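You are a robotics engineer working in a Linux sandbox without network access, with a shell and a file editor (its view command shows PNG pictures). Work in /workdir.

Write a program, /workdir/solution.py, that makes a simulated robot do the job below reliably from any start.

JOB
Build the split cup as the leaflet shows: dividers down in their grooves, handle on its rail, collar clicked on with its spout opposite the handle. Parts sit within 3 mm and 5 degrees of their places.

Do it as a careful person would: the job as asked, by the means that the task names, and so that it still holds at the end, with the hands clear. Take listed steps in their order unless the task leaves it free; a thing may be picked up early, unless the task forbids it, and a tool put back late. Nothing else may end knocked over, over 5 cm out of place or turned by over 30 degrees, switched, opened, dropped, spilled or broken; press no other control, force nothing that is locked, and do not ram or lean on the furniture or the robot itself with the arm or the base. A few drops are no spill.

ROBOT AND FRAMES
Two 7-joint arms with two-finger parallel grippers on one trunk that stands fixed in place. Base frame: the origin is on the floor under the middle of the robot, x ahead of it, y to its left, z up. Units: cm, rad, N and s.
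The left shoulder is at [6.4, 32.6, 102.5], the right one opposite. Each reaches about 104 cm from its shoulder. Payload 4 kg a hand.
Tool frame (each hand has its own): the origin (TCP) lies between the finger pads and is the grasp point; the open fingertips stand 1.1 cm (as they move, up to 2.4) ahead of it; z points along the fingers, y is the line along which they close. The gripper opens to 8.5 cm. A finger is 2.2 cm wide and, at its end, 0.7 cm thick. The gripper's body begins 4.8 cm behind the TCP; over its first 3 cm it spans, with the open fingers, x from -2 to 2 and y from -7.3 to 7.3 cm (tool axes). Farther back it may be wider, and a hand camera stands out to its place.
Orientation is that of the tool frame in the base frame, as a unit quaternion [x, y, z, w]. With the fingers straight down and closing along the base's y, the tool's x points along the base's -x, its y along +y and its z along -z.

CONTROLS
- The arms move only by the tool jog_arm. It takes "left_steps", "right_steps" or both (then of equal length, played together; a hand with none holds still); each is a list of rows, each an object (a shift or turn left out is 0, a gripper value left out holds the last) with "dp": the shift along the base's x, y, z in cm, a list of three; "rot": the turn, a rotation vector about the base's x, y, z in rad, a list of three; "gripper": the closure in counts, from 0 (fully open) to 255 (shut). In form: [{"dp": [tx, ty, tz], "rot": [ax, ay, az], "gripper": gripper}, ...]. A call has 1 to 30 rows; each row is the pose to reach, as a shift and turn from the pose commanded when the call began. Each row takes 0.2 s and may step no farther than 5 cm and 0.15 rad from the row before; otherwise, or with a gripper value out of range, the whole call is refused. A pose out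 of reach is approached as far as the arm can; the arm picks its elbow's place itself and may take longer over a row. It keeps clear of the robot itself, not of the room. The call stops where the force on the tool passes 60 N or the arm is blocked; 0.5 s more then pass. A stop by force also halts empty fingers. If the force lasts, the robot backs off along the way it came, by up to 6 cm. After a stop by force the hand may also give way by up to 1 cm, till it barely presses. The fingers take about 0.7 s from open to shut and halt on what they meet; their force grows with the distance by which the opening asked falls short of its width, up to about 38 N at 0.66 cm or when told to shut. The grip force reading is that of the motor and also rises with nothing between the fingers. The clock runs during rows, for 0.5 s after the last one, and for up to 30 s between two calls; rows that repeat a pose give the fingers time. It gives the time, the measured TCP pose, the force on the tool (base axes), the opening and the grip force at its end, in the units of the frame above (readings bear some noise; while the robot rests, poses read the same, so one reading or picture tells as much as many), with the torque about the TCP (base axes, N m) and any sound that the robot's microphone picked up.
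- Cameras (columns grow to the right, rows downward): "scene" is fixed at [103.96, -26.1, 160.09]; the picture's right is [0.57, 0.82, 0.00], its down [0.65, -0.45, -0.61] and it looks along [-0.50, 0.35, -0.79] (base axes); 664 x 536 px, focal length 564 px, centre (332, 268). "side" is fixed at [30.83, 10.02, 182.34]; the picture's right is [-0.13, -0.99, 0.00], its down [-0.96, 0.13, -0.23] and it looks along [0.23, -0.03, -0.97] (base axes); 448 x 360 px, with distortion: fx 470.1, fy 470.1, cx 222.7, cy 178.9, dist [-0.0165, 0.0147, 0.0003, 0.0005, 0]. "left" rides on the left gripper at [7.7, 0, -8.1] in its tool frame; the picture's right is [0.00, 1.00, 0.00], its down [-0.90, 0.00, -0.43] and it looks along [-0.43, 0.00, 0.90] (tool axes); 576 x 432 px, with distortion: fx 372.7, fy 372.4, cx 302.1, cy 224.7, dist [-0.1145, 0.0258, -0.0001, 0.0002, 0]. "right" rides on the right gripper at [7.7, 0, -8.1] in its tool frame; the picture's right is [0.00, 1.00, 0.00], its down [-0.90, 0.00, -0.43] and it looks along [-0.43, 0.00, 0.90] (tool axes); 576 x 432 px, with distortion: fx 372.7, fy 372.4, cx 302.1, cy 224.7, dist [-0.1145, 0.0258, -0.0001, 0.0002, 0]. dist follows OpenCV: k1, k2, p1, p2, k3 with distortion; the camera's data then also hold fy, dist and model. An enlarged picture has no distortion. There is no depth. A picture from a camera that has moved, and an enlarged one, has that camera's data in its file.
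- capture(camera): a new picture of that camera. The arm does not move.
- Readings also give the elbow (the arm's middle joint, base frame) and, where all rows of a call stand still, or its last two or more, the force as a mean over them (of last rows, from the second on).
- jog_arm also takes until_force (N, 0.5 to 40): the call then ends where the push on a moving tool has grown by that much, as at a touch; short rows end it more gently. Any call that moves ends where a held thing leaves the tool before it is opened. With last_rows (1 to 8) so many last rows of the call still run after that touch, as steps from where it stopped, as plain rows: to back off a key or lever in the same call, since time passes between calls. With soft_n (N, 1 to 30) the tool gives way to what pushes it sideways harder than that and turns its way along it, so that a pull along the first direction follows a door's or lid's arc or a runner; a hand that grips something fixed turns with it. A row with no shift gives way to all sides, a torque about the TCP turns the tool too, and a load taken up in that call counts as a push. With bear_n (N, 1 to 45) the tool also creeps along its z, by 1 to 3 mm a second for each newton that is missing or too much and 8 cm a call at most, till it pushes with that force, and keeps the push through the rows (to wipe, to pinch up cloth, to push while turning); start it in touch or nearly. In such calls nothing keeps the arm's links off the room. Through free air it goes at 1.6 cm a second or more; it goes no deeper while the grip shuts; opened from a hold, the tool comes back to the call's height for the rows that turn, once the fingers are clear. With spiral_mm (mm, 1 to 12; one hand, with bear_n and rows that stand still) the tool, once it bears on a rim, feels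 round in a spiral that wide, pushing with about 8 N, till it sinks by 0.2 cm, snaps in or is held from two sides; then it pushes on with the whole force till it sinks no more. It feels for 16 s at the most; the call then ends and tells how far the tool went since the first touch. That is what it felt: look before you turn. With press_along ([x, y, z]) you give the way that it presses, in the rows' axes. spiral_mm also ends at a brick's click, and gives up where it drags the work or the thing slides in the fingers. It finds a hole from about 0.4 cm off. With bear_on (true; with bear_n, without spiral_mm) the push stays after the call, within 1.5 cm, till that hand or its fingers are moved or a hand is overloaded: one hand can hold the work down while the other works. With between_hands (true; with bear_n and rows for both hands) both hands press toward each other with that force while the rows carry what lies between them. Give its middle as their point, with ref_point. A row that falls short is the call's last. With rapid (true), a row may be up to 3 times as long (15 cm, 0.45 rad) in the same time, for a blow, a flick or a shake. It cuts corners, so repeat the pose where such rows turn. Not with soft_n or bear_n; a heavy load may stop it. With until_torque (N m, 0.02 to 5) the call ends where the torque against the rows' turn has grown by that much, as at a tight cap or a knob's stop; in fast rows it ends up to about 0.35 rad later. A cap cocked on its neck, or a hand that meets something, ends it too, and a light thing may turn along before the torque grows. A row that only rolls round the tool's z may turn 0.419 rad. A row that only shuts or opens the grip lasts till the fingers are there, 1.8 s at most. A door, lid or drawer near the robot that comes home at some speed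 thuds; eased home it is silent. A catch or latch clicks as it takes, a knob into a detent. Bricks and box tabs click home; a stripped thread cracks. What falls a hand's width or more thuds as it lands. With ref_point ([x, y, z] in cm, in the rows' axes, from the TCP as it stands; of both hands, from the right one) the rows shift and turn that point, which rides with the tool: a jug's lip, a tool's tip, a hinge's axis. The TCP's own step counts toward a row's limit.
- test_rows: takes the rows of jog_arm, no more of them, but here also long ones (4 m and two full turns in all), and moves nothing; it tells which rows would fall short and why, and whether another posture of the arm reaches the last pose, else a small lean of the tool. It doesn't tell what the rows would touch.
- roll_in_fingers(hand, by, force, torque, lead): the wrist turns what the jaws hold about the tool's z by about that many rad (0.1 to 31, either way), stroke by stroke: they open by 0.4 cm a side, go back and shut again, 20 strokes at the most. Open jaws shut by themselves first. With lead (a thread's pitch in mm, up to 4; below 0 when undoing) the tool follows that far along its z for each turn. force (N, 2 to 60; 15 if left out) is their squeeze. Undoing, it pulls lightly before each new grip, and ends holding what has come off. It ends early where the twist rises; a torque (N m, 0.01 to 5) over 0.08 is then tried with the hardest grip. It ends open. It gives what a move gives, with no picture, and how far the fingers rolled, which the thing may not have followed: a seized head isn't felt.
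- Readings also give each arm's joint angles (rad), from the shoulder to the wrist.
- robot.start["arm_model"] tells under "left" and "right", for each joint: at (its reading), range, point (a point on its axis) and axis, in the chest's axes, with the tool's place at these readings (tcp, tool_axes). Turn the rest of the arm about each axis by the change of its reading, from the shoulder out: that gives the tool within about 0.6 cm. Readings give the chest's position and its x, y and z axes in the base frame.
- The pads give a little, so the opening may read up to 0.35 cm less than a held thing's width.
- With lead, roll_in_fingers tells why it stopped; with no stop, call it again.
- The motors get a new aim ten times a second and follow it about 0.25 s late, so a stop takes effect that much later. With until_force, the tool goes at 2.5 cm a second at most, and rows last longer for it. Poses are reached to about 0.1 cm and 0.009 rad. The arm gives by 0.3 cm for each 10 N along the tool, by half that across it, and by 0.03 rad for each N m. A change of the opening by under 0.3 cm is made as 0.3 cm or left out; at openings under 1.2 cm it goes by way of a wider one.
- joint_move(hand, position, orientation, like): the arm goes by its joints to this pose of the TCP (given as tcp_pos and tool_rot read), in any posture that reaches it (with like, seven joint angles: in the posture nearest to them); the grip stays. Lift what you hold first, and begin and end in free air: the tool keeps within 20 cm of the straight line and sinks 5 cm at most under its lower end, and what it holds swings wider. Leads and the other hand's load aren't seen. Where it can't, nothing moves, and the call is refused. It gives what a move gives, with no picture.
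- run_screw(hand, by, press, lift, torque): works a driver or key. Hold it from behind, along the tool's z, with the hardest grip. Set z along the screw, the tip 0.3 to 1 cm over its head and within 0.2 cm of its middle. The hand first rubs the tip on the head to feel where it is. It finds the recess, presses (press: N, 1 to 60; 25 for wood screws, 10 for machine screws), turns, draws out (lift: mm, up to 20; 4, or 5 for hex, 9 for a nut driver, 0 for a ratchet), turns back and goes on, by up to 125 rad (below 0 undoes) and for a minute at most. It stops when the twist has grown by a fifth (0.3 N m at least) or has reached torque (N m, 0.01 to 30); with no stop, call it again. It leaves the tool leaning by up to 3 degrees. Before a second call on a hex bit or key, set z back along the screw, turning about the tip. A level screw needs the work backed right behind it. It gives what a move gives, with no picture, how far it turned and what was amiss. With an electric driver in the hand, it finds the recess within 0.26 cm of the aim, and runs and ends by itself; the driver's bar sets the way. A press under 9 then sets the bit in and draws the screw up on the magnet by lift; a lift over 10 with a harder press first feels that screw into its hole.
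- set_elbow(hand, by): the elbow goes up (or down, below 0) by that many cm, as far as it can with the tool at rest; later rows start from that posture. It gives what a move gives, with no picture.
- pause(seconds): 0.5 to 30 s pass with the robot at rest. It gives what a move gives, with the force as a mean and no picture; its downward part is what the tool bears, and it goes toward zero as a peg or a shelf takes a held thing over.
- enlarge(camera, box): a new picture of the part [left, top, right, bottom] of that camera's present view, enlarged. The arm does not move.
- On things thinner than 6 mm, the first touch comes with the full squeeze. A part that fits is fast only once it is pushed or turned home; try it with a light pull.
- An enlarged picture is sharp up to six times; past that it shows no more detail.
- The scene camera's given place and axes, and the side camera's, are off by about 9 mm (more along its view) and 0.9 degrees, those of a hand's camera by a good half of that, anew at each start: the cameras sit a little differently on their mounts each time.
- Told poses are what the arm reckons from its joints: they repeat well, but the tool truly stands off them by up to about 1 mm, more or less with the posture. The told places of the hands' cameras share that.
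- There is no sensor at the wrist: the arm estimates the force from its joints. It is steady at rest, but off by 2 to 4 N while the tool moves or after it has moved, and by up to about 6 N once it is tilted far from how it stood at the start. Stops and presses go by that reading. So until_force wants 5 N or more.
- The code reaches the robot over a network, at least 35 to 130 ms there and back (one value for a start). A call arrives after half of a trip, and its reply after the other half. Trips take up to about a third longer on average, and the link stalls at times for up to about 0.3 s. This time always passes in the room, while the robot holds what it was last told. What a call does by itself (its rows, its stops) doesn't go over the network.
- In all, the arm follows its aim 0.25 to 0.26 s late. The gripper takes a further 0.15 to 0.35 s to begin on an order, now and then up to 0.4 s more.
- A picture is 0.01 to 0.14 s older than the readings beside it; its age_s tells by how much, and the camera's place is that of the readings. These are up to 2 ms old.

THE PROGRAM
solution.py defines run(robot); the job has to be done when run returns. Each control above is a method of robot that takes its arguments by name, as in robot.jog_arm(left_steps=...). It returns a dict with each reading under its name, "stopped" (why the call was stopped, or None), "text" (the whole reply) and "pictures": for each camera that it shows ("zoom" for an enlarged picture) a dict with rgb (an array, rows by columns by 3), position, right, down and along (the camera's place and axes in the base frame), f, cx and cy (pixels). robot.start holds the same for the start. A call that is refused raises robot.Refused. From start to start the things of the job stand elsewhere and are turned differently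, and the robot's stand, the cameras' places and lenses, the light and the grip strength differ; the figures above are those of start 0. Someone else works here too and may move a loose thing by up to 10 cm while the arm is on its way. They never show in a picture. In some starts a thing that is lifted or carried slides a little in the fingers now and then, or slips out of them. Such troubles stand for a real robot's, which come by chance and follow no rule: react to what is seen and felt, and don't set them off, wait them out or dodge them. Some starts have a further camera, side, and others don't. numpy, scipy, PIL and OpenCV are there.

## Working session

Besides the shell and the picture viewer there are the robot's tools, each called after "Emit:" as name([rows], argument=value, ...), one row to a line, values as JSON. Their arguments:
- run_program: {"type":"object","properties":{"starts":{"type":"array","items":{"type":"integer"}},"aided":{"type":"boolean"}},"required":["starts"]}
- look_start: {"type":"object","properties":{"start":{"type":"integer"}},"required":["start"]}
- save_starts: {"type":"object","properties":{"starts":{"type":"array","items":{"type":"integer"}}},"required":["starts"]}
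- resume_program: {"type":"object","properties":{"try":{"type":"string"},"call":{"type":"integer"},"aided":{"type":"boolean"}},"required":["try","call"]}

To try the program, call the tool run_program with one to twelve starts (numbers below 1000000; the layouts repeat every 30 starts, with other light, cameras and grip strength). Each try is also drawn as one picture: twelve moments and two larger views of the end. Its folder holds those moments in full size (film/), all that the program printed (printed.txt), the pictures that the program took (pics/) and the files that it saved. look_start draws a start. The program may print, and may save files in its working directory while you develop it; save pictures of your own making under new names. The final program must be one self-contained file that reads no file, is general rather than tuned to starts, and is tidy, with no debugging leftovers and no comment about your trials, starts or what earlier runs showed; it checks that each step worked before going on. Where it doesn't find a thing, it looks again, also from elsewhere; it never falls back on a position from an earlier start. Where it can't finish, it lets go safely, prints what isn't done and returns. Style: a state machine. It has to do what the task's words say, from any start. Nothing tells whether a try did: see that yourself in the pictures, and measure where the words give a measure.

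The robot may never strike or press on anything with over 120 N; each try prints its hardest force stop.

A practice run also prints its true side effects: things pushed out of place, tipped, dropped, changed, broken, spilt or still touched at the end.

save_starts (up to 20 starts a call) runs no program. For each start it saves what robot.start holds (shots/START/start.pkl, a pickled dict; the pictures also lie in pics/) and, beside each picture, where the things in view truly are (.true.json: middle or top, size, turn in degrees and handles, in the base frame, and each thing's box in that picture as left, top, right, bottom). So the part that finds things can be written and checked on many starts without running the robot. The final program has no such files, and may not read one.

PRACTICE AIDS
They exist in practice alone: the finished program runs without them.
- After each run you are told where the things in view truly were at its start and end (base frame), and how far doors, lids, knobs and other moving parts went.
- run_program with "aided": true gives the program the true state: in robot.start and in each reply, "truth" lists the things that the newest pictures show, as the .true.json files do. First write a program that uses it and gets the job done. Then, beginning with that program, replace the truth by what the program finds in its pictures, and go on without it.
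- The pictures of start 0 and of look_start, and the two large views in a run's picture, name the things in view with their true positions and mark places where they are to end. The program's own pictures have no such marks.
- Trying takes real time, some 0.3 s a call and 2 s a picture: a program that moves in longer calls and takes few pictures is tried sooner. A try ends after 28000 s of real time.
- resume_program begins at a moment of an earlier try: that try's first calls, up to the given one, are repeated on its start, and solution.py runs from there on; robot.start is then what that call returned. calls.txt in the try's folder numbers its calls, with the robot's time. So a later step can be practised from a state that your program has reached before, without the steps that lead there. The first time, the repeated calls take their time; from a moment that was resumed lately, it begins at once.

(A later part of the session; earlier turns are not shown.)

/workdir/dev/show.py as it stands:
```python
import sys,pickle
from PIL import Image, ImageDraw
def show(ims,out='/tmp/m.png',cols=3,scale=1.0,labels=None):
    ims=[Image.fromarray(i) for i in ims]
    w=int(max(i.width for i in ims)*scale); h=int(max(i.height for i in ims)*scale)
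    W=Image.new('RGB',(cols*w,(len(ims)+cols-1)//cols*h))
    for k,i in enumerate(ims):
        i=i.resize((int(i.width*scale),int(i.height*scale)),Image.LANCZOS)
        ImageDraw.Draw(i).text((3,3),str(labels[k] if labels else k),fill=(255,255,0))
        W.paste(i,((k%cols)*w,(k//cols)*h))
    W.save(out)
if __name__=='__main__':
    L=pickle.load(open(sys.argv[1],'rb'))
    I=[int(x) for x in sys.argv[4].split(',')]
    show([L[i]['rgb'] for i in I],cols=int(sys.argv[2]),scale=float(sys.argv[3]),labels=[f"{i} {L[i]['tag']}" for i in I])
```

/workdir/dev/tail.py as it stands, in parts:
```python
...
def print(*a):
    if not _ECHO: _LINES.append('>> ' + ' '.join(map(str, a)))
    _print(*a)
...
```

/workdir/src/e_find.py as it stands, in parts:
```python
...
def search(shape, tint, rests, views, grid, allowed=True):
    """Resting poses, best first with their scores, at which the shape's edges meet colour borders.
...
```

```bash
cd /workdir && cat dev/dbg.py; grep -n "STATE align handle" -A28 runs/025_start49/notes.txt | cut -c1-230 | head -120
```

```text
"""python3 dev/dbg.py RUN CALL: replays up to CALL, and hooks fit() to keep its arguments."""
import sys; sys.path.insert(0,'/workdir/dev')
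from replay import *
from show import show
import cv2,io,contextlib,copy
def hook(run,stop=None,quiet=True):
    G=load(); fits=[]; f0=G['fit']
    def fit(shape,views,guess,*a,**k):
        pre=[(v.told.copy(),v.mount.error.copy()) for v in views]
        r=f0(shape,views,guess,*a,**k)
        fits.append(dict(n=G['_REC'].n,shape=shape,views=list(views),guess=guess,a=a,k=k,frame=r[0],ag=r[1],pre=pre,post=[v.camera.copy() for v in views])); return r
    G['fit']=fit; R=Replay(run,stop); J=G['Job']; i0=J.__init__
    def init(s,robot): i0(s,robot); G['job']=s
    J.__init__=init
    buf=io.StringIO()
    try:
        with contextlib.redirect_stdout(buf) if quiet else contextlib.nullcontext(): G['run'](R)
    except End as e: print(e)
    G['fit']=f0; G['out']=buf.getvalue()
    return G,fits
def overlay(G,view,shape,frames,cam=None,groups=None):
    im=view.rgb.astype(np.uint8).copy(); told=view.told
    if cam is not None: view.told=cam@np.linalg.inv(view.mount.error)
    for frame,col in zip(frames,((0,255,0),(255,0,0),(0,0,255))):
      for e in shape:
        p,n,i=G['visible_edges'](e,frame,view)
        for q in view.project(G['apply'](frame,p)): cv2.circle(im,(int(round(q[0]*16)),int(round(q[1]*16))),20,col,-1,cv2.LINE_AA,4)
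    view.told=told
    return im
def draw(G,fits,cols=3,scale=1.0):
    ims=[];lab=[]
    for f in fits:
        for v,c in zip(f['views'],f['post']): ims.append(overlay(G,v,f['shape'],[f['frame']],c)); lab.append(f"{f['n']} {f['ag']:.2f}")
    show(ims,cols=cols,scale=scale,labels=lab)
if __name__=='__main__':
    ns=[int(x) for x in sys.argv[2].split(',')]
    G,fits=hook(sys.argv[1],max(ns))
    draw(G,[[f for f in fits if f['n']==n][-1] for n in ns],cols=int(sys.argv[3]) if len(sys.argv)>3 else 3,scale=float(sys.argv[4]) if len(sys.argv)>4 else 1.0)
140:[300] STATE align handle t 394.4
141-[308] cup 0.83 t [-0.07 -0.04 -0.2 ] r [-0.    0.   -0.02] <off [ 0.09  0.1  -0.18] -0.5 true tilt 0>
142-[308] held 0.87 moved t [-0.11 -0.   -0.08] r [-0.57  0.43  0.05] to seat t [-0.07 -0.01  8.2 ] r [-0.43  0.21  0.31] <off [ 0.1   0.08 -0.21] -0.2 true tilt 180>
143-[312] cup 0.73 t [ 0.05 -0.01  0.16] r [-0.   -0.    0.35] <off [ 0.07  0.06 -0.02] -0.2 true tilt 0>
144-[312] held 0.96 moved t [0.1  0.04 0.07] r [ 0.23 -0.56 -0.63] to seat t [0.37 0.04 5.45] r [ 0.05 -0.8  -1.24] <off [ 0.04  0.05 -0.17] -1.4 true tilt 180>
145-[315] cup 0.68 t [-0.08  0.01  0.05] r [-0.    0.   -0.23] <off [0.01 0.02 0.04] 0.6 true tilt 0>
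146-[315] held 0.86 moved t [0.02 0.05 0.05] r [ 0.06 -0.62 -0.48] to seat t [0.04 0.07 5.61] r [ 0.3  -0.72 -0.51] <off [ 0.13  0.01 -0.05] -1.9 true tilt 180>
147-[316] STATE insert handle t 415.5
148-[317] lower 3.8200000000000003 True t [ 0.04 -0.01  4.86] r [-0.02 -0.38  0.07] [ 1.1 -1.1  0.8] [0.07 0.1  0.  ]
149->> setback in insert: the handle did not enter
150-[317] STATE recover handle t 417.8
151-[326] STATE survey handle t 438.6
152-[337] rim 0.34420934319496155 [56.4   0.8  84.41]
153-[337] STATE measure_cup handle t 449.7
154-[341] view 0.9 [56.63  0.81 75.92] yaw -113.4 tilt 0.0 t [ 0.23  0.03 -0.06] r [-0.24  0.37  0.03]
155-[344] view 0.98 [56.62  0.81 75.92] yaw -113.4 tilt 0.0 t [ 0.23  0.03 -0.06] r [-0.24  0.37  0.03]
156-[348] view 0.96 [56.61  0.8  75.92] yaw -113.4 tilt 0.0 t [ 0.23  0.03 -0.06] r [-0.24  0.37  0.03]
157-[348] mount left t [ 0.23  0.03 -0.06] r [-0.24  0.37  0.03] 0.85 [56.6   0.8  75.92] yaw -113.7 tilt 0.0 <off [-0.03  0.08 -0.03] 0.3 true tilt 0>
158-[348] STATE choose handle t 459.4
159:[348] STATE align handle t 459.4
160-[360] cup 0.87 t [ 0.07  0.05 -0.06] r [0.   0.   0.15] <off [-0.01 -0.   -0.09] 0.5 true tilt 0>
161-[360] held 0.98 moved t [-0.02 -0.05 -0.02] r [0.08 1.18 1.12] to seat t [-0.15 -0.08  8.2 ] r [0.08 1.47 0.72] <off [ 0.04  0.03 -0.15] 0.2 true tilt 178>
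162-[364] cup 0.82 t [0.02 0.02 0.05] r [ 0.    0.   -0.23] <off [ 0.   -0.02 -0.04] 0.3 true tilt 0>
163-[364] held 0.96 moved t [ 0.06 -0.    0.04] r [ 0.08 -0.16 -0.42] to seat t [0.26 0.   5.61] r [ 0.2   0.32 -0.45] <off [ 0.02 -0.04 -0.06] -0.2 true tilt 179>
164-[367] cup 0.57 t [ 0.07 -0.19  0.03] r [-0.    0.   -0.32] <off [-0.2  -0.01 -0.01] -0.1 true tilt 0>
165-[367] held 0.99 moved t [-0.02 -0.04 -0.04] r [-0.03  0.11  0.22] to seat t [-0.12  0.2   5.56] r [0.17 0.44 0.09] <off [ 0.04 -0.05 -0.18] 0.0 true tilt 179>
166-[370] cup 0.84 t [-0.14  0.15 -0.02] r [-0.    0.    0.49] <off [-0.01  0.06 -0.03] 0.4 true tilt 0>
167-[370] held 0.92 moved t [-0.04  0.09  0.01] r [ 0.17 -0.41 -0.58] to seat t [-0.03 -0.12  5.7 ] r [ 0.34  0.02 -0.97] <off [ 0.12  0.07 -0.15] -0.5 true tilt 179>
168-[371] STATE insert handle t 493.8
169-[372] lower 3.8200000000000003 True t [-0.06  0.06  4.86] r [ 0.08  0.46 -0.14] [ 0.5 -2.   0.3] [0.13 0.11 0.12]
170->> setback in insert: the handle did not enter
171-[372] STATE recover handle t 496.2
172-[379] STATE survey handle t 509.8
173-[389] rim 0.3341952860355377 [56.4   0.8  84.42]
174-[389] STATE measure_cup handle t 518.7
175-[392] view 0.9 [56.77  0.94 75.94] yaw -113.6 tilt 0.0 t [ 0.23  0.03 -0.06] r [-0.24  0.37  0.03]
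176-[395] view 0.97 [56.66  0.89 75.93] yaw -113.6 tilt 0.0 t [ 0.23  0.03 -0.06] r [-0.24  0.37  0.03]
177-[398] view 0.94 [56.65  0.87 75.92] yaw -113.6 tilt 0.0 t [ 0.23  0.03 -0.06] r [-0.24  0.37  0.03]
178-[398] mount left t [ 0.23  0.03 -0.06] r [-0.24  0.37  0.03] 0.85 [56.63  0.88 75.92] yaw -113.7 tilt 0.0 <off [ 0.    0.06 -0.03] 0.3 true tilt 0>
179-[398] STATE choose handle t 526.2
180:[398] STATE align handle t 526.2
181->> setback in align: no clear way for the left arm to [44. -2. 97.]
182-[406] STATE recover handle t 548.6
183-[410] STATE survey handle t 558.9
184-[422] rim 0.3824915289878845 [56.4   0.6  84.42]
185-[422] STATE measure_cup handle t 571.2
186-[425] view 0.91 [56.66  0.84 75.94] yaw -113.7 tilt 0.0 t [ 0.23  0.03 -0.06] r [-0.24  0.37  0.03]
187-[428] view 0.97 [56.67  0.93 75.96] yaw -113.7 tilt 0.0 t [ 0.23  0.03 -0.06] r [-0.24  0.37  0.03]
188-[431] view 0.94 [56.67  0.92 75.96] yaw -113.7 tilt 0.0 t [ 0.23  0.03 -0.06] r [-0.24  0.37  0.03]
189-[431] mount left t [ 0.23  0.03 -0.06] r [-0.24  0.37  0.03] 0.84 [56.66  0.92 75.96] yaw -113.6 tilt 0.0 <off [0.03 0.1  0.01] 0.4 true tilt 0>
190-[431] STATE choose handle t 578.9
191:[431] STATE align handle t 578.9
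192-[442] cup 0.82 t [ 0.21  0.03 -0.09] r [0.   0.   0.19] <off [-0.03 -0.11 -0.07] 0.5 true tilt 0>
193-[442] held 0.97 moved t [ 0.09 -0.05  0.03] r [-0.28  0.54  0.67] to seat t [-0.11 -0.11  8.22] r [-0.09  0.12  0.57] <off [ 0.   -0.06 -0.17] 0.1 true tilt 180>
194-[446] cup 0.81 t [-0.13  0.    0.03] r [-0.    0.   -0.03] <off [ 0.03  0.01 -0.05] 0.5 true tilt 0>
195-[446] held 0.96 moved t [-0.1   0.05 -0.04] r [ 0.12 -0.01 -0.3 ] to seat t [0.32 0.01 5.52] r [ 0.3  -0.34 -0.18] <off [ 0.08  0.06 -0.13] -0.7 true tilt 180>
196-[449] cup 0.8 t [ 0.01 -0.04  0.01] r [-0.    0.    0.09] <off [-0.01  0.02 -0.03] 0.6 true tilt 0>
197-[449] held 0.98 moved t [ 0.01 -0.01  0.01] r [-0.06 -0.33 -0.21] to seat t [ 0.06 -0.02  5.56] r [ 0.24 -0.67 -0.48] <off [ 0.12  0.02 -0.18] -0.9 true tilt 180>
198-[450] STATE insert handle t 611.7
199-[451] lower 3.8200000000000003 False t [0.01 0.01 3.79] r [ 0.14 -0.19 -0.  ] [ 1.7 -0.8  1.3] [0.06 0.21 0.02]
200-[452] lower -0.3 False t [-0.06 -0.02 -0.07] r [ 0.04 -0.13 -0.  ] [-0.2  0.1  4.1] [-0.08  0.22  0.1 ]
201-[454] STATE check handle t 620.1
202-[456] cup 0.76 t [ 0.    0.01 -0.02] r [-0.   0.  -0.6] <off [-0.01 -0.08 -0.06] 0.0 true tilt 0>
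203-[456] check handle 0.72 t [ 0.02  0.03 -0.04] r [0. 0. 0.] <off [ 0.03 -0.07 -0.12] -1.0 true tilt 180>
204-[459] STATE choose handle t 624.6
205-[459] STATE locate collar t 624.6
206-[466] loose collar [(0.91)] [ 66.03 -32.82  76.51] yaw 135.1 tilt 6.8 <off [-0.01 -0.09 -0.08] 0.1 true tilt 7>
207-[466] STATE pick collar t 635.7
208-[466] plan right 0.64 grasp t [-3.89  1.77  4.26] r [  98.42 -140.56    8.61] goal [56.62  0.84 83.19] yaw 66.0 tilt 0.0
209-[470] before grasp 0.89 t [ 0.04 -0.05  0.06] r [ 0.   -0.06  0.03] <off [ 0.   -0.04 -0.01] 0.1 true tilt 7>
210-[473] gripped 0.48 40.8 [ 2.6 -0.4  0.5]
211-[474] lifted 0.48 [ 2.1 -0.4 -0.7]
212-[474] STATE align collar t 649.8
213-[483] cup 0.63 t [0.07 0.   0.06] r [ 0.    0.   -0.04] <off [-0.04 -0.15  0.  ] -0.0 true tilt 0>
214-[483] held 0.66 moved t [-0.1  -0.    0.05] r [-0.24  0.36  0.04] to seat t [0.03 0.06 4.19] r [-0.61  0.41  0.33] <off [ 0.03 -0.07 -0.05] -0.7 true tilt 1>
215-[487] cup 0.7 t [-0.02  0.   -0.  ] r [ 0.   0.  -0.1] <off [-0.03 -0.14 -0.  ] -0.1 true tilt 0>
216-[487] held 0.89 moved t [ 0.04  0.02 -0.  ] r [ 0.12 -0.61  0.04] to seat t [0.03 0.01 1.71] r [-0.14 -0.58  0.03] <off [-0.01 -0.11 -0.01] -0.1 true tilt 1>
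217-[488] STATE insert collar t 666.0
218-[489] lower -0.1 False t [ 0.09 -0.01  0.17] r [-0.38 -0.35  0.12] [ 0.  -0.6  4.6] [-0.08  0.14 -0.03]
219-[491] STATE check collar t 671.7
```

```bash
cd /workdir && for r in runs/02[345]_start*; do echo "== $r"; grep -A40 "STATE align handle" $r/notes.txt | grep -E "held|lower" | cut -c1-220 | head -8; done 2>/dev/null | head -220
```

```text
== runs/023_start13
== runs/024_start1
== runs/024_start10
== runs/024_start11
[268] held 0.93 moved t [ 0.06 -0.07  0.02] r [-0.15  0.73 -0.31] to seat t [ 0.06 -0.02  8.27] r [ 0.17  0.8  -0.41] <off [ 0.01  0.06 -0.09] 0.1 true tilt 0>
[272] held 0.95 moved t [-0.01  0.01 -0.04] r [ 0.14 -0.14  0.01] to seat t [ 0.31 -0.    5.55] r [ 0.35 -0.07  0.1 ] <off [-0.04  0.04 -0.1 ] -0.4 true tilt 0>
[275] held 0.9 moved t [0.03 0.05 0.02] r [ 0.09  0.06 -0.02] to seat t [ 0.01 -0.04  5.6 ] r [ 0.44 -0.01  0.08] <off [-0.05  0.05 -0.04] -0.4 true tilt 0>
[277] lower 3.8200000000000003 False t [ 0.04 -0.01  3.82] r [ 0.44 -0.01  0.08] [ 1.2 -0.7 -1.3] [0.17 0.13 0.1 ]
[278] lower -0.3 False t [-0.01  0.01  0.  ] r [0.47 0.24 0.08] [ 1.3 -1.1  4.5] [0.15 0.17 0.06]
[308] held 0.86 moved t [-0.05 -0.05  0.08] r [-0.04  0.1  -0.33] to seat t [-0.    0.07  4.25] r [-0.22  0.41 -0.05] <off [-0.03 -0.05 -0.03] 0.3 true tilt 0>
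[312] held 0.68 moved t [ 0.05 -0.09  0.15] r [-0.18  0.46 -0.91] to seat t [-0.07  0.05  1.62] r [-0.4   0.87 -0.86] <off [ 0.12 -0.06  0.14] -0.6 true tilt 0>
[314] lower -0.1 False t [0.06 0.04 0.11] r [-0.11 -0.13 -0.05] [ 1.8 -1.6  1.5] [0.07 0.23 0.03]
== runs/024_start12
== runs/024_start14
[260] held 0.98 moved t [-0.03 -0.01  0.02] r [-0.02  0.34  0.01] to seat t [-0.13 -0.08  8.18] r [-0.08  0.25 -0.4 ] <off [ 0.07  0.03 -0.04] 0.4 true tilt 0>
[264] held 0.98 moved t [-0.    0.02  0.04] r [-0.02 -0.1   0.08] to seat t [ 0.32 -0.05  5.62] r [-0.25 -0.29  0.09] <off [ 0.04  0.   -0.07] -0.1 true tilt 1>
[267] held 0.97 moved t [ 0.   -0.01 -0.03] r [0.   0.01 0.08] to seat t [ 0.09 -0.06  5.61] r [-0.24 -0.28  0.18] <off [0.03 0.05 0.  ] -0.1 true tilt 1>
[269] lower 3.8200000000000003 False t [ 0.04 -0.03  3.83] r [-0.24 -0.28  0.18] [-1.3 -0.3  1.6] [ 0.08 -0.25  0.14]
[270] lower -0.3 False t [-0.06  0.02 -0.03] r [-0.12 -0.09  0.18] [-2.5 -1.4  7.3] [ 0.02 -0.29  0.12]
[302] held 0.89 moved t [-0.07  0.02  0.02] r [ 0.48  0.33 -0.96] to seat t [-0.03 -0.03  4.2 ] r [ 0.19  0.5  -1.12] <off [-0.03 -0.04 -0.02] -0.2 true tilt 0>
[306] held 0.84 moved t [-0.03 -0.02  0.08] r [-0.08  0.11 -0.31] to seat t [-0.12 -0.12  1.57] r [-0.15  0.2  -0.27] <off [ 0.06 -0.05  0.05] -0.4 true tilt 0>
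[309] held 0.84 moved t [-0.03 -0.04 -0.01] r [ 0.08 -0.05  0.08] to seat t [ 0.03 -0.07  1.69] r [-0.06  0.16 -0.3 ] <off [-0.03 -0.09  0.07] -0.4 true tilt 0>
== runs/024_start2
[384] held 0.93 moved t [0.09 0.06 0.03] r [-0.07 -0.56 -0.86] to seat t [0.16 0.03 8.17] r [ 0.25 -0.49 -0.68] <off [-0.02  0.05 -0.02] -0.2 true tilt 1>
[388] held 1.0 moved t [-0.01 -0.02  0.01] r [-0.06 -0.06 -0.05] to seat t [0.36 0.01 5.52] r [ 0.07 -0.33  0.05] <off [ 0.02  0.08 -0.07] -0.4 true tilt 0>
[391] held 0.91 moved t [0.03 0.01 0.01] r [ 0.11 -0.04 -0.  ] to seat t [ 0.07 -0.01  5.53] r [ 0.17 -0.37  0.12] <off [-0.01  0.14 -0.07] -0.4 true tilt 0>
[393] lower 3.8200000000000003 False t [ 0.03 -0.    3.67] r [-0.3  -0.05  0.12] [ 0.7 -0.8  1.7] [0.12 0.03 0.1 ]
[394] lower -0.3 False t [ 0.05  0.03 -0.01] r [-0.11  0.24  0.28] [-1.8 -1.2  7.8] [ 0.26 -0.06  0.15]
[429] held 0.87 moved t [0.   0.08 0.1 ] r [ 0.49 -1.18  1.02] to seat t [0.02 0.15 4.15] r [ 0.76 -0.76  0.65] <off [ 0.01 -0.    0.12] 0.4 true tilt 1>
[433] held 0.72 moved t [ 0.17 -0.02 -0.07] r [0.03 0.02 0.37] to seat t [-0.1   0.01  1.58] r [0.   0.4  0.15] <off [0.12 0.09 0.09] -0.1 true tilt 1>
[435] lower -0.1 False t [ 0.01 -0.04  0.  ] r [ 0.01  0.32 -0.3 ] [ 0.8 -1.   2. ] [0.11 0.18 0.01]
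== runs/024_start3
[268] held 0.93 moved t [ 0.02  0.1  -0.03] r [ 0.61  0.63 -0.5 ] to seat t [0.03 0.07 8.18] r [ 0.52  0.28 -0.66] <off [0.06 0.14 0.02] -0.3 true tilt 0>
[272] held 1.0 moved t [-0.03 -0.03 -0.02] r [-0.01  0.05  0.1 ] to seat t [0.31 0.12 5.63] r [ 0.18 -0.13  0.43] <off [ 0.05  0.14 -0.02] 0.3 true tilt 0>
[275] held 0.93 moved t [-0.01 -0.01  0.02] r [-0.03 -0.03 -0.01] to seat t [ 0.04 -0.02  5.67] r [ 0.15 -0.17 -0.5 ] <off [0.03 0.13 0.01] -0.2 true tilt 0>
[277] lower 3.8200000000000003 False t [-0.03  0.02  3.87] r [ 0.15 -0.16  0.  ] [ 0.7  0.4 -0.6] [-0.07  0.14  0.11]
[278] lower -0.3 False t [-0.05  0.05 -0.02] r [0.18 0.09 0.  ] [-0.5 -0.3  3.2] [ 0.02 -0.09  0.27]
[309] held 0.89 moved t [-0.08 -0.04 -0.16] r [-0.15  0.49 -0.07] to seat t [-0.07 -0.01  4.2 ] r [ 0.01  0.28 -0.05] <off [ 0.   -0.02  0.04] -0.5 true tilt 0>
== runs/024_start4
[267] held 0.96 moved t [-0.05  0.02  0.14] r [ 0.26  0.2  -0.5 ] to seat t [-0.07  0.14  8.23] r [ 0.13  0.   -0.98] <off [ 0.08  0.08 -0.06] -0.3 true tilt 0>
[271] held 0.96 moved t [ 0.    0.02 -0.03] r [0.17 0.12 0.01] to seat t [0.24 0.1  5.57] r [ 0.24  0.02 -0.18] <off [ 0.04  0.06 -0.02] -0.6 true tilt 0>
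[274] held 0.96 moved t [-0.01 -0.01  0.03] r [0.11 0.03 0.14] to seat t [-0.09  0.05  5.66] r [ 0.35  0.05 -0.03] <off [ 0.01  0.1  -0.  ] -0.4 true tilt 0>
[276] lower 3.8200000000000003 False t [-0.06  0.07  3.81] r [ 0.35  0.05 -0.03] [ 1.4 -0.3 -0.1] [0.03 0.36 0.22]
[277] lower -0.3 False t [-0.07  0.08 -0.03] r [ 0.13 -0.08 -0.38] [1.1 0.4 4. ] [0.06 0.25 0.13]
[311] held 0.88 moved t [-0.01 -0.06 -0.01] r [ 0.24  0.26 -0.89] to seat t [-0.07 -0.05  4.22] r [ 0.28  0.04 -0.44] <off [-0.   0.1 -0. ] 0.3 true tilt 0>
[315] held 0.88 moved t [-0.09  0.02  0.1 ] r [ 0.1   0.15 -0.35] to seat t [-0.09 -0.03  1.59] r [ 0.   -0.23 -0.12] <off [-0.    0.03  0.07] -0.6 true tilt 0>
[317] lower -0.1 False t [0.07 0.   0.04] r [ 0.   -0.23 -0.12] [-1.7 -2.4  4.6] [ 0.13 -0.22  0.16]
== runs/024_start6
[350] held 0.93 moved t [ 0.09 -0.01  0.03] r [0.13 0.28 0.29] to seat t [-0.01 -0.15  8.24] r [-0.32  0.85  0.45] <off [ 0.06  0.06 -0.02] -0.7 true tilt 1>
[354] held 0.93 moved t [ 0.05 -0.04  0.03] r [-0.39 -0.37  0.29] to seat t [ 0.25 -0.02  5.73] r [-0.35 -0.03  0.56] <off [-0.01 -0.01 -0.02] 0.1 true tilt 0>
[357] held 0.93 moved t [-0.03 -0.01  0.02] r [ 0.01 -0.21 -0.05] to seat t [-0.08 -0.11  5.68] r [-0.38  0.34 -0.05] <off [0.03 0.02 0.03] -0.5 true tilt 0>
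[359] lower 3.8200000000000003 False t [-0.09 -0.04  3.84] r [-0.38  0.34 -0.05] [ 1.1 -1.3 -0.5] [0.21 0.29 0.22]
[360] lower -0.3 False t [-0.08 -0.03  0.01] r [-0.26  0.53 -0.05] [ 0.1 -0.9  6.3] [0.21 0.26 0.23]
[384]    ! jog_arm ['stopped in row 4 (right hand): the held thing left the tool; the commanded pose is now the measured one']
== runs/024_start7
[309] held 0.93 moved t [ 0.1   0.   -0.36] r [-0.17 -3.64 -0.1 ] to seat t [0.06 0.   7.7 ] r [-0.03 -3.6  -0.61] <off [0.08 0.01 0.06] 0.2 true tilt 4>
[313] held 0.99 moved t [ 0.06 -0.01 -0.07] r [-0.04 -0.14  0.01] to seat t [0.34 0.07 5.52] r [ 0.03 -0.09  0.09] <off [ 0.06  0.06 -0.05] -0.2 true tilt 0>
[316] held 0.91 moved t [-0.08  0.03  0.11] r [ 0.15  0.11 -0.08] to seat t [-0.01  0.05  5.59] r [0.18 0.02 0.  ] <off [0.09 0.02 0.05] -0.3 true tilt 0>
[318] lower 3.8200000000000003 False t [0.01 0.06 3.68] r [ 0.02 -0.01  0.01] [-0.1 -0.5 -0.4] [0.21 0.01 0.28]
[319] lower -0.3 False t [-0.04  0.08  0.04] r [0.11 0.34 0.07] [-1.9 -2.1  6.4] [ 0.35 -0.01  0.08]
[352] held 0.89 moved t [-0.02  0.07  0.26] r [-0.03  0.25  0.83] to seat t [0.01 0.04 4.42] r [0.02 0.03 0.87] <off [0.01 0.05 0.06] -0.1 true tilt 0>
[356] held 0.9 moved t [-0.02 -0.05  0.12] r [-0.04  0.21  0.02] to seat t [-0.01  0.16  1.6 ] r [ 0.05 -0.09  0.13] <off [ 0.06 -0.05  0.11] 0.1 true tilt 0>
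[358] lower -0.1 False t [ 0.01  0.05 -0.02] r [-0.06 -0.12  0.13] [-0.2 -0.8  2.9] [0.17 0.03 0.21]
== runs/024_start8
[300] held 0.95 moved t [-0.09  0.01  0.18] r [0.27 0.2  0.1 ] to seat t [-0.13 -0.06  8.21] r [0.24 0.36 0.3 ] <off [0.09 0.05 0.05] -0.3 true tilt 0>
[304] held 0.91 moved t [-0.03  0.05 -0.03] r [0.19 0.08 0.07] to seat t [ 0.21 -0.05  5.6 ] r [0.02 0.02 0.31] <off [0.09 0.04 0.05] -0.2 true tilt 1>
[307] held 0.93 moved t [-0.01 -0.02 -0.  ] r [0.03 0.18 0.25] to seat t [-0.07 -0.09  5.54] r [0.08 0.05 0.59] <off [ 0.16  0.12 -0.03] 0.0 true tilt 1>
[309] lower 3.8200000000000003 False t [-0.1  -0.05  3.81] r [0.05 0.2  0.08] [ 0.1 -0.6  2.2] [ 0.01  0.13 -0.08]
[310] lower -0.3 False t [-0.12  0.01 -0.05] r [0.27 0.33 0.08] [-1.1 -0.2  5.9] [-0.15 -0.02 -0.05]
[341] held 0.9 moved t [-0.05 -0.02 -0.03] r [ 0.24 -0.5   1.16] to seat t [-0.01  0.04  4.2 ] r [ 0.25 -0.45  1.22] <off [0.11 0.04 0.09] -0.4 true tilt 1>
[345] held 0.92 moved t [0.01 0.02 0.05] r [-0.02  0.02 -0.07] to seat t [-0.02  0.09  1.71] r [-0.12  0.    0.18] <off [ 0.08 -0.03  0.1 ] -0.5 true tilt 0>
[347] lower -0.1 False t [ 0.04 -0.    0.18] r [-0.21 -0.14  0.08] [-1.2 -0.7  4.2] [-0.22  0.    0.02]
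== runs/024_start9
[255] held 1.0 moved t [0.06 0.03 0.  ] r [ 0.22  0.44 -0.79] to seat t [0.02 0.05 8.17] r [ 0.06  0.   -1.25] <off [ 0.04  0.01 -0.05] -0.5 true tilt 0>
[259] held 0.99 moved t [-0.02  0.02  0.05] r [ 0.11 -0.06  0.04] to seat t [ 0.28 -0.    5.62] r [-0.14 -0.53  0.06] <off [ 0.06  0.1  -0.07] -0.3 true tilt 1>
[262] held 0.99 moved t [-0.02 -0.04 -0.05] r [-0.18  0.05 -0.03] to seat t [0.04 0.02 5.62] r [-0.32 -0.48  0.04] <off [ 0.04  0.04 -0.08] -0.3 true tilt 1>
[264] lower 3.8200000000000003 False t [0.03 0.02 3.82] r [-0.32 -0.48  0.04] [-0.8  1.1  1.6] [-0.33 -0.05  0.15]
[265] lower -0.3 False t [-0.1   0.06 -0.04] r [-0.16 -0.03  0.2 ] [-3.2 -1.   4.9] [-0.05 -0.22  0.3 ]
[295] held 0.85 moved t [-0.03  0.02 -0.02] r [ 0.13 -0.34  1.38] to seat t [-0.   -0.01  4.19] r [0.06 0.   1.49] <off [ 0.01  0.01 -0.02] -0.4 true tilt 0>
[299] held 0.87 moved t [0.03 0.01 0.03] r [0.09 0.04 0.12] to seat t [ 0.   -0.07  1.73] r [-0.11  0.23  0.18] <off [-0.01  0.02  0.01] 0.2 true tilt 0>
[301] lower -0.1 False t [ 0.06 -0.11  0.16] r [-0.07  0.01  0.18] [-0.2  0.5  5.5] [-0.15 -0.09 -0.03]
== runs/025_start10
[277] held 0.94 moved t [-0.04  0.07  0.07] r [ 0.48 -0.01 -0.86] to seat t [-0.02 -0.11  8.12] r [ 0.37 -0.2  -0.72] <off [ 0.13  0.01 -0.07] 0.1 true tilt 0>
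[281] held 0.85 moved t [0.01 0.02 0.02] r [ 0.25  0.18 -0.07] to seat t [ 0.24 -0.1   5.58] r [ 0.23  0.23 -0.19] <off [ 0.14  0.04 -0.01] -0.4 true tilt 0>
[284] held 0.85 moved t [ 0.01 -0.01 -0.04] r [-0.04  0.02  0.  ] to seat t [-0.08 -0.05  5.62] r [ 0.19  0.25 -0.19] <off [ 0.09  0.02 -0.09] -0.4 true tilt 0>
[286] lower 3.8200000000000003 False t [ 0.01 -0.08  3.79] r [ 0.13  0.15 -0.19] [-2.7 -0.1 -1.8] [ 0.05 -0.27  0.14]
[287] lower -0.3 False t [-0.01 -0.06 -0.06] r [ 0.25  0.35 -0.19] [-5.2  0.9  3. ] [-0.27 -0.43  0.05]
[320] held 0.85 moved t [-0.03  0.06 -0.01] r [-0.18  0.08  0.92] to seat t [0.01 0.04 4.21] r [-0.27 -0.17  1.27] <off [-0.03 -0.05  0.03] -0.4 true tilt 0>
[324] held 0.88 moved t [-0.01 -0.    0.01] r [0.09 0.02 0.02] to seat t [0.04 0.07 1.72] r [-0.18 -0.14  0.12] <off [-0.02 -0.02  0.03] -0.4 true tilt 0>
[326] lower -0.1 False t [0.06 0.05 0.18] r [-0.13 -0.37  0.23] [-1.9  1.4  1.3] [-0.2  -0.03  0.12]
== runs/025_start3
[268] held 0.96 moved t [-0.02  0.03  0.1 ] r [ 0.22  0.2  -0.37] to seat t [-0.04 -0.02  8.17] r [ 0.44  0.32 -1.14] <off [0.05 0.02 0.02] -0.5 true tilt 0>
[272] held 0.94 moved t [-0.01 -0.01 -0.02] r [-0.03  0.    0.11] to seat t [0.35 0.02 5.6 ] r [ 0.1  -0.15 -0.05] <off [0.02 0.06 0.06] -0.4 true tilt 0>
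[275] held 0.94 moved t [ 0.04 -0.02  0.02] r [-0.34  0.05  0.06] to seat t [-0.01 -0.05  5.67] r [-0.15 -0.16  0.16] <off [ 0.    0.07 -0.  ] -0.2 true tilt 0>
[277] lower 3.8200000000000003 False t [ 0.02 -0.    3.86] r [-0.25 -0.1  -0.  ] [ 1.5 -0.2  0.4] [0.06 0.25 0.07]
[278] lower -0.3 False t [-0.02  0.02 -0.  ] r [0.07 0.38 0.16] [-0.2  0.5  5.4] [0.01 0.18 0.08]
[311] held 0.87 moved t [-0.09 -0.01 -0.07] r [ 0.08  0.4  -0.65] to seat t [ 0.01 -0.05  4.19] r [ 0.01  0.15 -0.3 ] <off [0.02 0.04 0.05] 0.2 true tilt 0>
[315] held 0.93 moved t [ 0.06 -0.02 -0.03] r [-0.06 -0.04  0.06] to seat t [-0.   -0.04  1.7 ] r [ 0.07  0.14 -0.28] <off [0.05 0.05 0.04] 0.3 true tilt 0>
[317] lower -0.1 False t [-0.   -0.05  0.12] r [-0.05  0.11 -0.29] [-0.3  0.1  3. ] [-0.09 -0.02  0.  ]
== runs/025_start42
[337] held 0.96 moved t [0.   0.   0.08] r [ 0.08  0.15 -0.68] to seat t [0.04 0.03 8.15] r [ 0.32 -0.13 -0.18] <off [ 0.01  0.12 -0.01] -0.3 true tilt 180>
[341] held 0.99 moved t [ 0.02  0.02 -0.01] r [ 0.04 -0.36 -0.33] to seat t [0.33 0.09 5.55] r [ 0.35 -0.48 -0.71] <off [-0.01  0.06 -0.03] -0.6 true tilt 180>
[344] held 0.99 moved t [-0.14  0.02  0.01] r [0.06 0.17 0.15] to seat t [-0.03  0.    5.59] r [-0.19 -0.19  0.41] <off [ 0.08  0.09 -0.01] 0.2 true tilt 180>
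[346] lower 3.8200000000000003 False t [0.02 0.   3.8 ] r [-0.19 -0.19  0.32] [ 0.8  0.6 -1.4] [0.08 0.07 0.29]
[347] lower -0.3 False t [-0.   -0.   -0.01] r [-0.07  0.01  0.25] [ 1.4 -1.3  6. ] [0.23 0.4  0.33]
[381] held 0.88 moved t [-0.05  0.01 -0.01] r [0.13 0.35 0.7 ] to seat t [-0.04  0.06  4.19] r [-0.06  0.07  0.52] <off [-0.02  0.04  0.03] 0.2 true tilt 0>
[385] held 0.9 moved t [0.02 0.02 0.04] r [ 0.03 -0.03  0.26] to seat t [0.01 0.02 1.66] r [-0.06  0.16  0.09] <off [-0.04  0.05 -0.01] -0.3 true tilt 0>
[387] lower -0.1 True t [ 0.02 -0.05  0.15] r [-0.06  0.16  0.21] [1.8 0.3 0.9] [0.09 0.34 0.1 ]
== runs/025_start49
[308] held 0.87 moved t [-0.11 -0.   -0.08] r [-0.57  0.43  0.05] to seat t [-0.07 -0.01  8.2 ] r [-0.43  0.21  0.31] <off [ 0.1   0.08 -0.21] -0.2 true tilt 180>
[312] held 0.96 moved t [0.1  0.04 0.07] r [ 0.23 -0.56 -0.63] to seat t [0.37 0.04 5.45] r [ 0.05 -0.8  -1.24] <off [ 0.04  0.05 -0.17] -1.4 true tilt 180>
[315] held 0.86 moved t [0.02 0.05 0.05] r [ 0.06 -0.62 -0.48] to seat t [0.04 0.07 5.61] r [ 0.3  -0.72 -0.51] <off [ 0.13  0.01 -0.05] -1.9 true tilt 180>
[317] lower 3.8200000000000003 True t [ 0.04 -0.01  4.86] r [-0.02 -0.38  0.07] [ 1.1 -1.1  0.8] [0.07 0.1  0.  ]
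[360] held 0.98 moved t [-0.02 -0.05 -0.02] r [0.08 1.18 1.12] to seat t [-0.15 -0.08  8.2 ] r [0.08 1.47 0.72] <off [ 0.04  0.03 -0.15] 0.2 true tilt 178>
[364] held 0.96 moved t [ 0.06 -0.    0.04] r [ 0.08 -0.16 -0.42] to seat t [0.26 0.   5.61] r [ 0.2   0.32 -0.45] <off [ 0.02 -0.04 -0.06] -0.2 true tilt 179>
[367] held 0.99 moved t [-0.02 -0.04 -0.04] r [-0.03  0.11  0.22] to seat t [-0.12  0.2   5.56] r [0.17 0.44 0.09] <off [ 0.04 -0.05 -0.18] 0.0 true tilt 179>
[370] held 0.92 moved t [-0.04  0.09  0.01] r [ 0.17 -0.41 -0.58] to seat t [-0.03 -0.12  5.7 ] r [ 0.34  0.02 -0.97] <off [ 0.12  0.07 -0.15] -0.5 true tilt 179>
== runs/025_start51
== runs/025_start52
== runs/025_start58
[319] held 0.95 moved t [-0.03  0.04  0.02] r [-0.13  0.11 -0.87] to seat t [-0.02 -0.03  8.2 ] r [-0.19  0.23 -1.2 ] <off [-0.02  0.07  0.02] -0.5 true tilt 0>
[323] held 0.95 moved t [-0.01 -0.02  0.04] r [ 0.01 -0.06 -0.11] to seat t [ 0.3  -0.1   5.63] r [-0.15 -0.18  0.07] <off [ 0.02  0.11 -0.04] -1.2 true tilt 0>
[326] held 0.98 moved t [ 0.    0.   -0.05] r [0.18 0.11 0.19] to seat t [0.02 0.02 5.63] r [0.1  0.02 0.16] <off [ 0.03  0.1  -0.05] -1.1 true tilt 0>
[328] lower 3.8200000000000003 False t [ 0.03 -0.04  3.8 ] r [ 0.04 -0.07  0.17] [ 2.4 -0.9  1.8] [ 0.09  0.17 -0.01]
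[329] lower -0.3 False t [ 0.04  0.02 -0.05] r [0.15 0.12 0.06] [ 2.2 -2.5  6.3] [0.29 0.17 0.04]
[368] held 0.91 moved t [-0.05 -0.12  0.08] r [-0.39 -0.48 -0.93] to seat t [-0.02 -0.02  4.24] r [-0.32 -0.01 -0.82] <off [0.09 0.03 0.04] 0.1 true tilt 0>
[372] held 0.93 moved t [ 0.   -0.01 -0.04] r [0.05 0.   0.1 ] to seat t [0.05 0.03 1.72] r [0.32 0.1  0.38] <off [ 0.04  0.04 -0.02] 0.2 true tilt 0>
[374] lower -0.1 False t [0.03 0.   0.13] r [0.2  0.06 0.25] [-1.4 -2.2  3.4] [ 0.05 -0.12  0.09]
== runs/025_start59
== runs/025_start6
[337] held 0.87 moved t [0.   0.08 0.25] r [ 0.29  0.24 -1.43] to seat t [0.1  0.1  8.28] r [ 0.42  0.44 -1.28] <off [0.06 0.01 0.04] -0.8 true tilt 0>
[341] held 0.89 moved t [ 0.08  0.   -0.06] r [-0.33 -0.29 -0.24] to seat t [ 0.45 -0.02  5.55] r [-0.4  -0.35 -0.5 ] <off [ 0.12 -0.01 -0.03] -1.6 true tilt 0>
[344] held 0.86 moved t [-0.05  0.   -0.05] r [0.03 0.08 0.17] to seat t [0.05 0.12 5.53] r [0.27 0.27 0.61] <off [ 0.08  0.01 -0.05] -0.9 true tilt 0>
[346] lower 3.8200000000000003 True t [0.1  0.07 4.94] r [0.27 0.26 0.04] [ 2.3 -0.5  2. ] [ 0.23  0.64 -0.02]
[386] held 0.93 moved t [ 0.17 -0.07 -0.38] r [ 0.05 -3.73  0.47] to seat t [ 0.17 -0.07  7.73] r [ 0.01 -3.94  0.66] <off [0.05 0.08 0.  ] -0.7 true tilt 4>
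[390] held 0.95 moved t [0.05 0.01 0.04] r [ 0.04 -0.21  0.13] to seat t [ 0.34 -0.06  5.58] r [-0.25 -0.49  0.42] <off [ 0.05  0.05 -0.03] -1.0 true tilt 1>
[393] held 0.94 moved t [ 0.04 -0.02  0.01] r [-0.01  0.21  0.22] to seat t [-0.03 -0.05  5.6 ] r [-0.16  0.06  0.66] <off [ 0.08  0.04 -0.01] -0.8 true tilt 0>
[395] lower 3.8200000000000003 False t [ 0.03 -0.07  3.77] r [-0.27 -0.29  0.09] [-0.7 -1.2  2.9] [0.15 0.13 0.15]
== runs/025_start60
[282] held 0.99 moved t [-0.03  0.01  0.1 ] r [ 0.07  0.53 -0.32] to seat t [ 0.07 -0.12  8.22] r [-0.04  0.34 -1.06] <off [ 0.06  0.03 -0.03] -0.4 true tilt 0>
[286] held 0.99 moved t [ 0.01  0.02 -0.02] r [ 0.13 -0.08 -0.12] to seat t [ 0.39 -0.06  5.54] r [-0.23 -0.22 -0.67] <off [-0.02  0.01  0.  ] 0.0 true tilt 0>
[289] held 0.97 moved t [ 0.01  0.01 -0.01] r [-0.   -0.05 -0.05] to seat t [ 0.08 -0.05  5.6 ] r [-0.17 -0.17 -0.15] <off [0.04 0.12 0.06] -0.5 true tilt 0>
[291] lower 3.8200000000000003 False t [ 0.12 -0.03  3.75] r [-0.23 -0.27 -0.21] [-1.5 -0.9 -0.5] [-0.04 -0.29 -0.01]
[292] lower -0.3 False t [-0.    0.01 -0.07] r [ 0.02  0.12 -0.21] [-3.3 -2.7  7.2] [ 0.15 -0.24 -0.16]
[326] held 0.78 moved t [-0.12  0.14  0.13] r [-0.09 -0.64  0.25] to seat t [-0.17  0.13  4.24] r [-0.35 -0.74  0.3 ] <off [-0.15 -0.02  0.2 ] 0.0 true tilt 1>
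[330] held 0.87 moved t [ 0.01 -0.07 -0.12] r [ 0.11 -0.05  0.23] to seat t [-0.01 -0.12  1.53] r [-0.14 -0.33  0.48] <off [-0.08 -0.07  0.06] 0.2 true tilt 0>
[333] held 0.74 moved t [-0.07  0.11  0.16] r [-0.02 -0.15  0.06] to seat t [-0.07  0.08  1.8 ] r [-0.06 -0.4  -0.13] <off [-0.27 -0.04  0.22] 0.8 true tilt 0>
== runs/025_start8
[288] held 0.94 moved t [-0.08  0.02  0.08] r [ 0.23  0.67 -0.17] to seat t [-0.13 -0.08  8.13] r [ 0.35  0.44 -0.08] <off [0.14 0.04 0.03] -0.5 true tilt 0>
[292] held 0.91 moved t [-0.03  0.04 -0.01] r [0.3  0.15 0.1 ] to seat t [0.23 0.04 5.52] r [ 0.23  0.18 -0.05] <off [ 0.14  0.07 -0.07] -0.4 true tilt 0>
[295] held 0.94 moved t [ 0.05  0.02 -0.02] r [-0.02 -0.06  0.09] to seat t [-0.04 -0.03  5.5 ] r [-0.04 -0.25  0.22] <off [0.09 0.05 0.01] -0.2 true tilt 1>
[297] lower 3.8200000000000003 False t [-0.01 -0.02  3.74] r [-0.04 -0.25  0.22] [-0.9 -0.5  1.8] [-0.03  0.14 -0.02]
[298] lower -0.3 False t [-0.11 -0.01 -0.03] r [0.06 0.09 0.22] [-0.5 -0.4  7.9] [-0.2   0.29  0.06]
[330] held 0.91 moved t [-0.02 -0.03  0.15] r [-0.15 -0.5  -0.07] to seat t [ 0.07 -0.01  4.3 ] r [-0.02 -0.72 -0.01] <off [ 0.11 -0.03  0.05] -0.3 true tilt 1>
[334] held 0.9 moved t [ 0.05  0.   -0.05] r [ 0.08 -0.14  0.26] to seat t [0.14 0.03 1.63] r [ 0.02 -0.05  0.42] <off [ 0.11  0.08 -0.02] -0.1 true tilt 0>
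[336] lower -0.1 False t [0.16 0.07 0.19] r [-0.06 -0.29  0.56] [0.5 0.3 6.7] [-0.08  0.22 -0.05]
== runs/025_start95
[282] held 0.9 moved t [0.09 0.07 0.1 ] r [ 0.03 -0.36 -1.17] to seat t [-0.01  0.09  8.34] r [-0.12 -0.04 -1.26] <off [-0.02  0.05 -0.08] -0.7 true tilt 0>
[286] held 0.95 moved t [-0.04  0.03 -0.  ] r [ 0.09 -0.31 -0.2 ] to seat t [0.23 0.07 5.66] r [-0.04  0.29 -0.17] <off [ 0.03  0.06 -0.06] -1.6 true tilt 0>
[289] held 0.96 moved t [-0.   -0.    0.02] r [-0.02  0.11 -0.17] to seat t [-0.03  0.08  5.68] r [-0.03  0.24 -0.34] <off [ 0.02  0.1  -0.04] -1.7 true tilt 0>
[291] lower 3.8200000000000003 False t [-0.02  0.09  3.92] r [-0.08  0.31  0.14] [1.3 2.2 2. ] [-0.3   0.1   0.11]
[292] lower -0.3 True t [0.03 0.07 0.6 ] r [-0.08  0.31  0.14] [0.4 0.9 2.3] [ 0.05 -0.07  0.14]
[293] lower -0.3 False t [0.04 0.1  0.57] r [ 0.15  0.28 -0.2 ] [-1.8 -0.4 13.7] [0.33 0.02 0.22]
[332] held 0.92 moved t [-0.06 -0.03 -0.61] r [-0.12 -0.39  0.15] to seat t [-0.11  0.02  7.49] r [-0.14 -0.35  0.46] <off [ 0.07  0.07 -0.11] -1.1 true tilt 0>
[336] held 0.94 moved t [ 0.01 -0.02  0.  ] r [-0.02 -0.2   0.15] to seat t [0.2  0.   5.55] r [ 0.23 -0.29  0.07] <off [ 0.02  0.07 -0.05] -1.5 true tilt 0>
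```

```bash
cd /workdir && cat > dev/relerr.py <<'EOF'
import re,glob,sys,numpy as np
np.set_printoptions(suppress=True,precision=2,linewidth=170)
rows={}
for r in sorted(glob.glob('runs/'+sys.argv[1])):
    try: L=open(r+'/notes.txt').read().split('\n')
    except: continue
    cup=held=None
    for i,l in enumerate(L):
        m=re.search(r'<off \[(.*?)\] (\S+)',l)
        if m and '] cup ' in l: cup=np.r_[np.array(m[1].split(),float),float(m[2])]
        if m and '] held ' in l: held=np.r_[np.array(m[1].split(),float),float(m[2])]
        m=re.search(r'STATE insert (\w+)',l)
        if m and cup is not None and held is not None:
            d=held-cup; a=np.radians(-115); R=np.array([[np.cos(a),np.sin(a)],[-np.sin(a),np.cos(a)]])
            d[:2]=R@d[:2]; bad=any('setback in insert' in x for x in L[i:i+5])
            rows.setdefault(m[1],[]).append(d)
            if bad or len(sys.argv)>2 and sys.argv[2]==m[1]: print(r,m[1],d,'BAD' if bad else '')
for k,v in rows.items(): v=np.array(v); print(k,len(v),'mean',v.mean(0),'sd',v.std(0))
EOF
python3 dev/relerr.py '02[2345]_start*' handle
```

```text
runs/024_start11 handle [-0.08 -0.02 -0.01 -0.9 ] 
runs/024_start14 handle [-0.11 -0.01 -0.01  0.1 ] 
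runs/024_start2 handle [-0.06 -0.09 -0.08  0.2 ] 
runs/024_start3 handle [-0.08 -0.05 -0.05  0.5 ] 
runs/024_start4 handle [-0.11 -0.1  -0.06 -1.  ] 
runs/024_start6 handle [-0.07  0.   -0.05 -0.1 ] 
runs/024_start7 handle [-0.01  0.03 -0.02  0.  ] 
runs/024_start8 handle [-0.06 -0.01 -0.08 -0.4 ] 
runs/024_start9 handle [-0.05  0.1  -0.08  0.  ] 
runs/025_start10 handle [-0.12  0.02 -0.11 -0.2 ] 
runs/025_start3 handle [-0.07 -0.08 -0.05 -0.8 ] 
runs/025_start42 handle [-0.09  0.11 -0.02  0.4 ] 
runs/025_start49 handle [-0.04  0.11 -0.09 -2.5 ] BAD
runs/025_start49 handle [-0.06  0.11 -0.12 -0.9 ] BAD
runs/025_start49 handle [-0.05  0.12 -0.15 -1.5 ] 
runs/025_start52 teal [-0.07 -0.01  0.7  -0.3 ] BAD
runs/025_start52 teal [-0.09 -0.03  0.94 -0.9 ] BAD
runs/025_start58 handle [-0.11 -0.04 -0.09 -0.9 ] 
runs/025_start6 handle [-0.12  0.01 -0.1  -0.4 ] BAD
runs/025_start6 handle [-0.13  0.   -0.13 -0.3 ] 
runs/025_start60 handle [-0.12 -0.03 -0.02 -0.2 ] 
runs/025_start60 collar [ 0.15 -0.24  0.17  0.9 ] BAD
runs/025_start8 handle [-0.07 -0.06 -0.02  0.2 ] 
runs/025_start95 handle [-0.09  0.02 -0.05 -1.3 ] BAD
runs/025_start95 handle [-0.15  0.08 -0.03 -1.5 ] 
teal 45 mean [-0.04 -0.01 -0.01 -0.26] sd [0.05 0.05 0.19 0.42]
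pink 38 mean [-0.02  0.   -0.05 -0.31] sd [0.05 0.04 0.04 0.49]
handle 22 mean [-0.08  0.01 -0.06 -0.52] sd [0.03 0.07 0.04 0.72]
collar 17 mean [ 0.03 -0.03 -0.04  0.13] sd [0.07 0.07 0.1  0.52]
```

```bash
cd /workdir && timeout 560 python3 dev/dbg.py 025_start49 315,370 2 1.2 2>&1 | tail -3
```

```text
end
```

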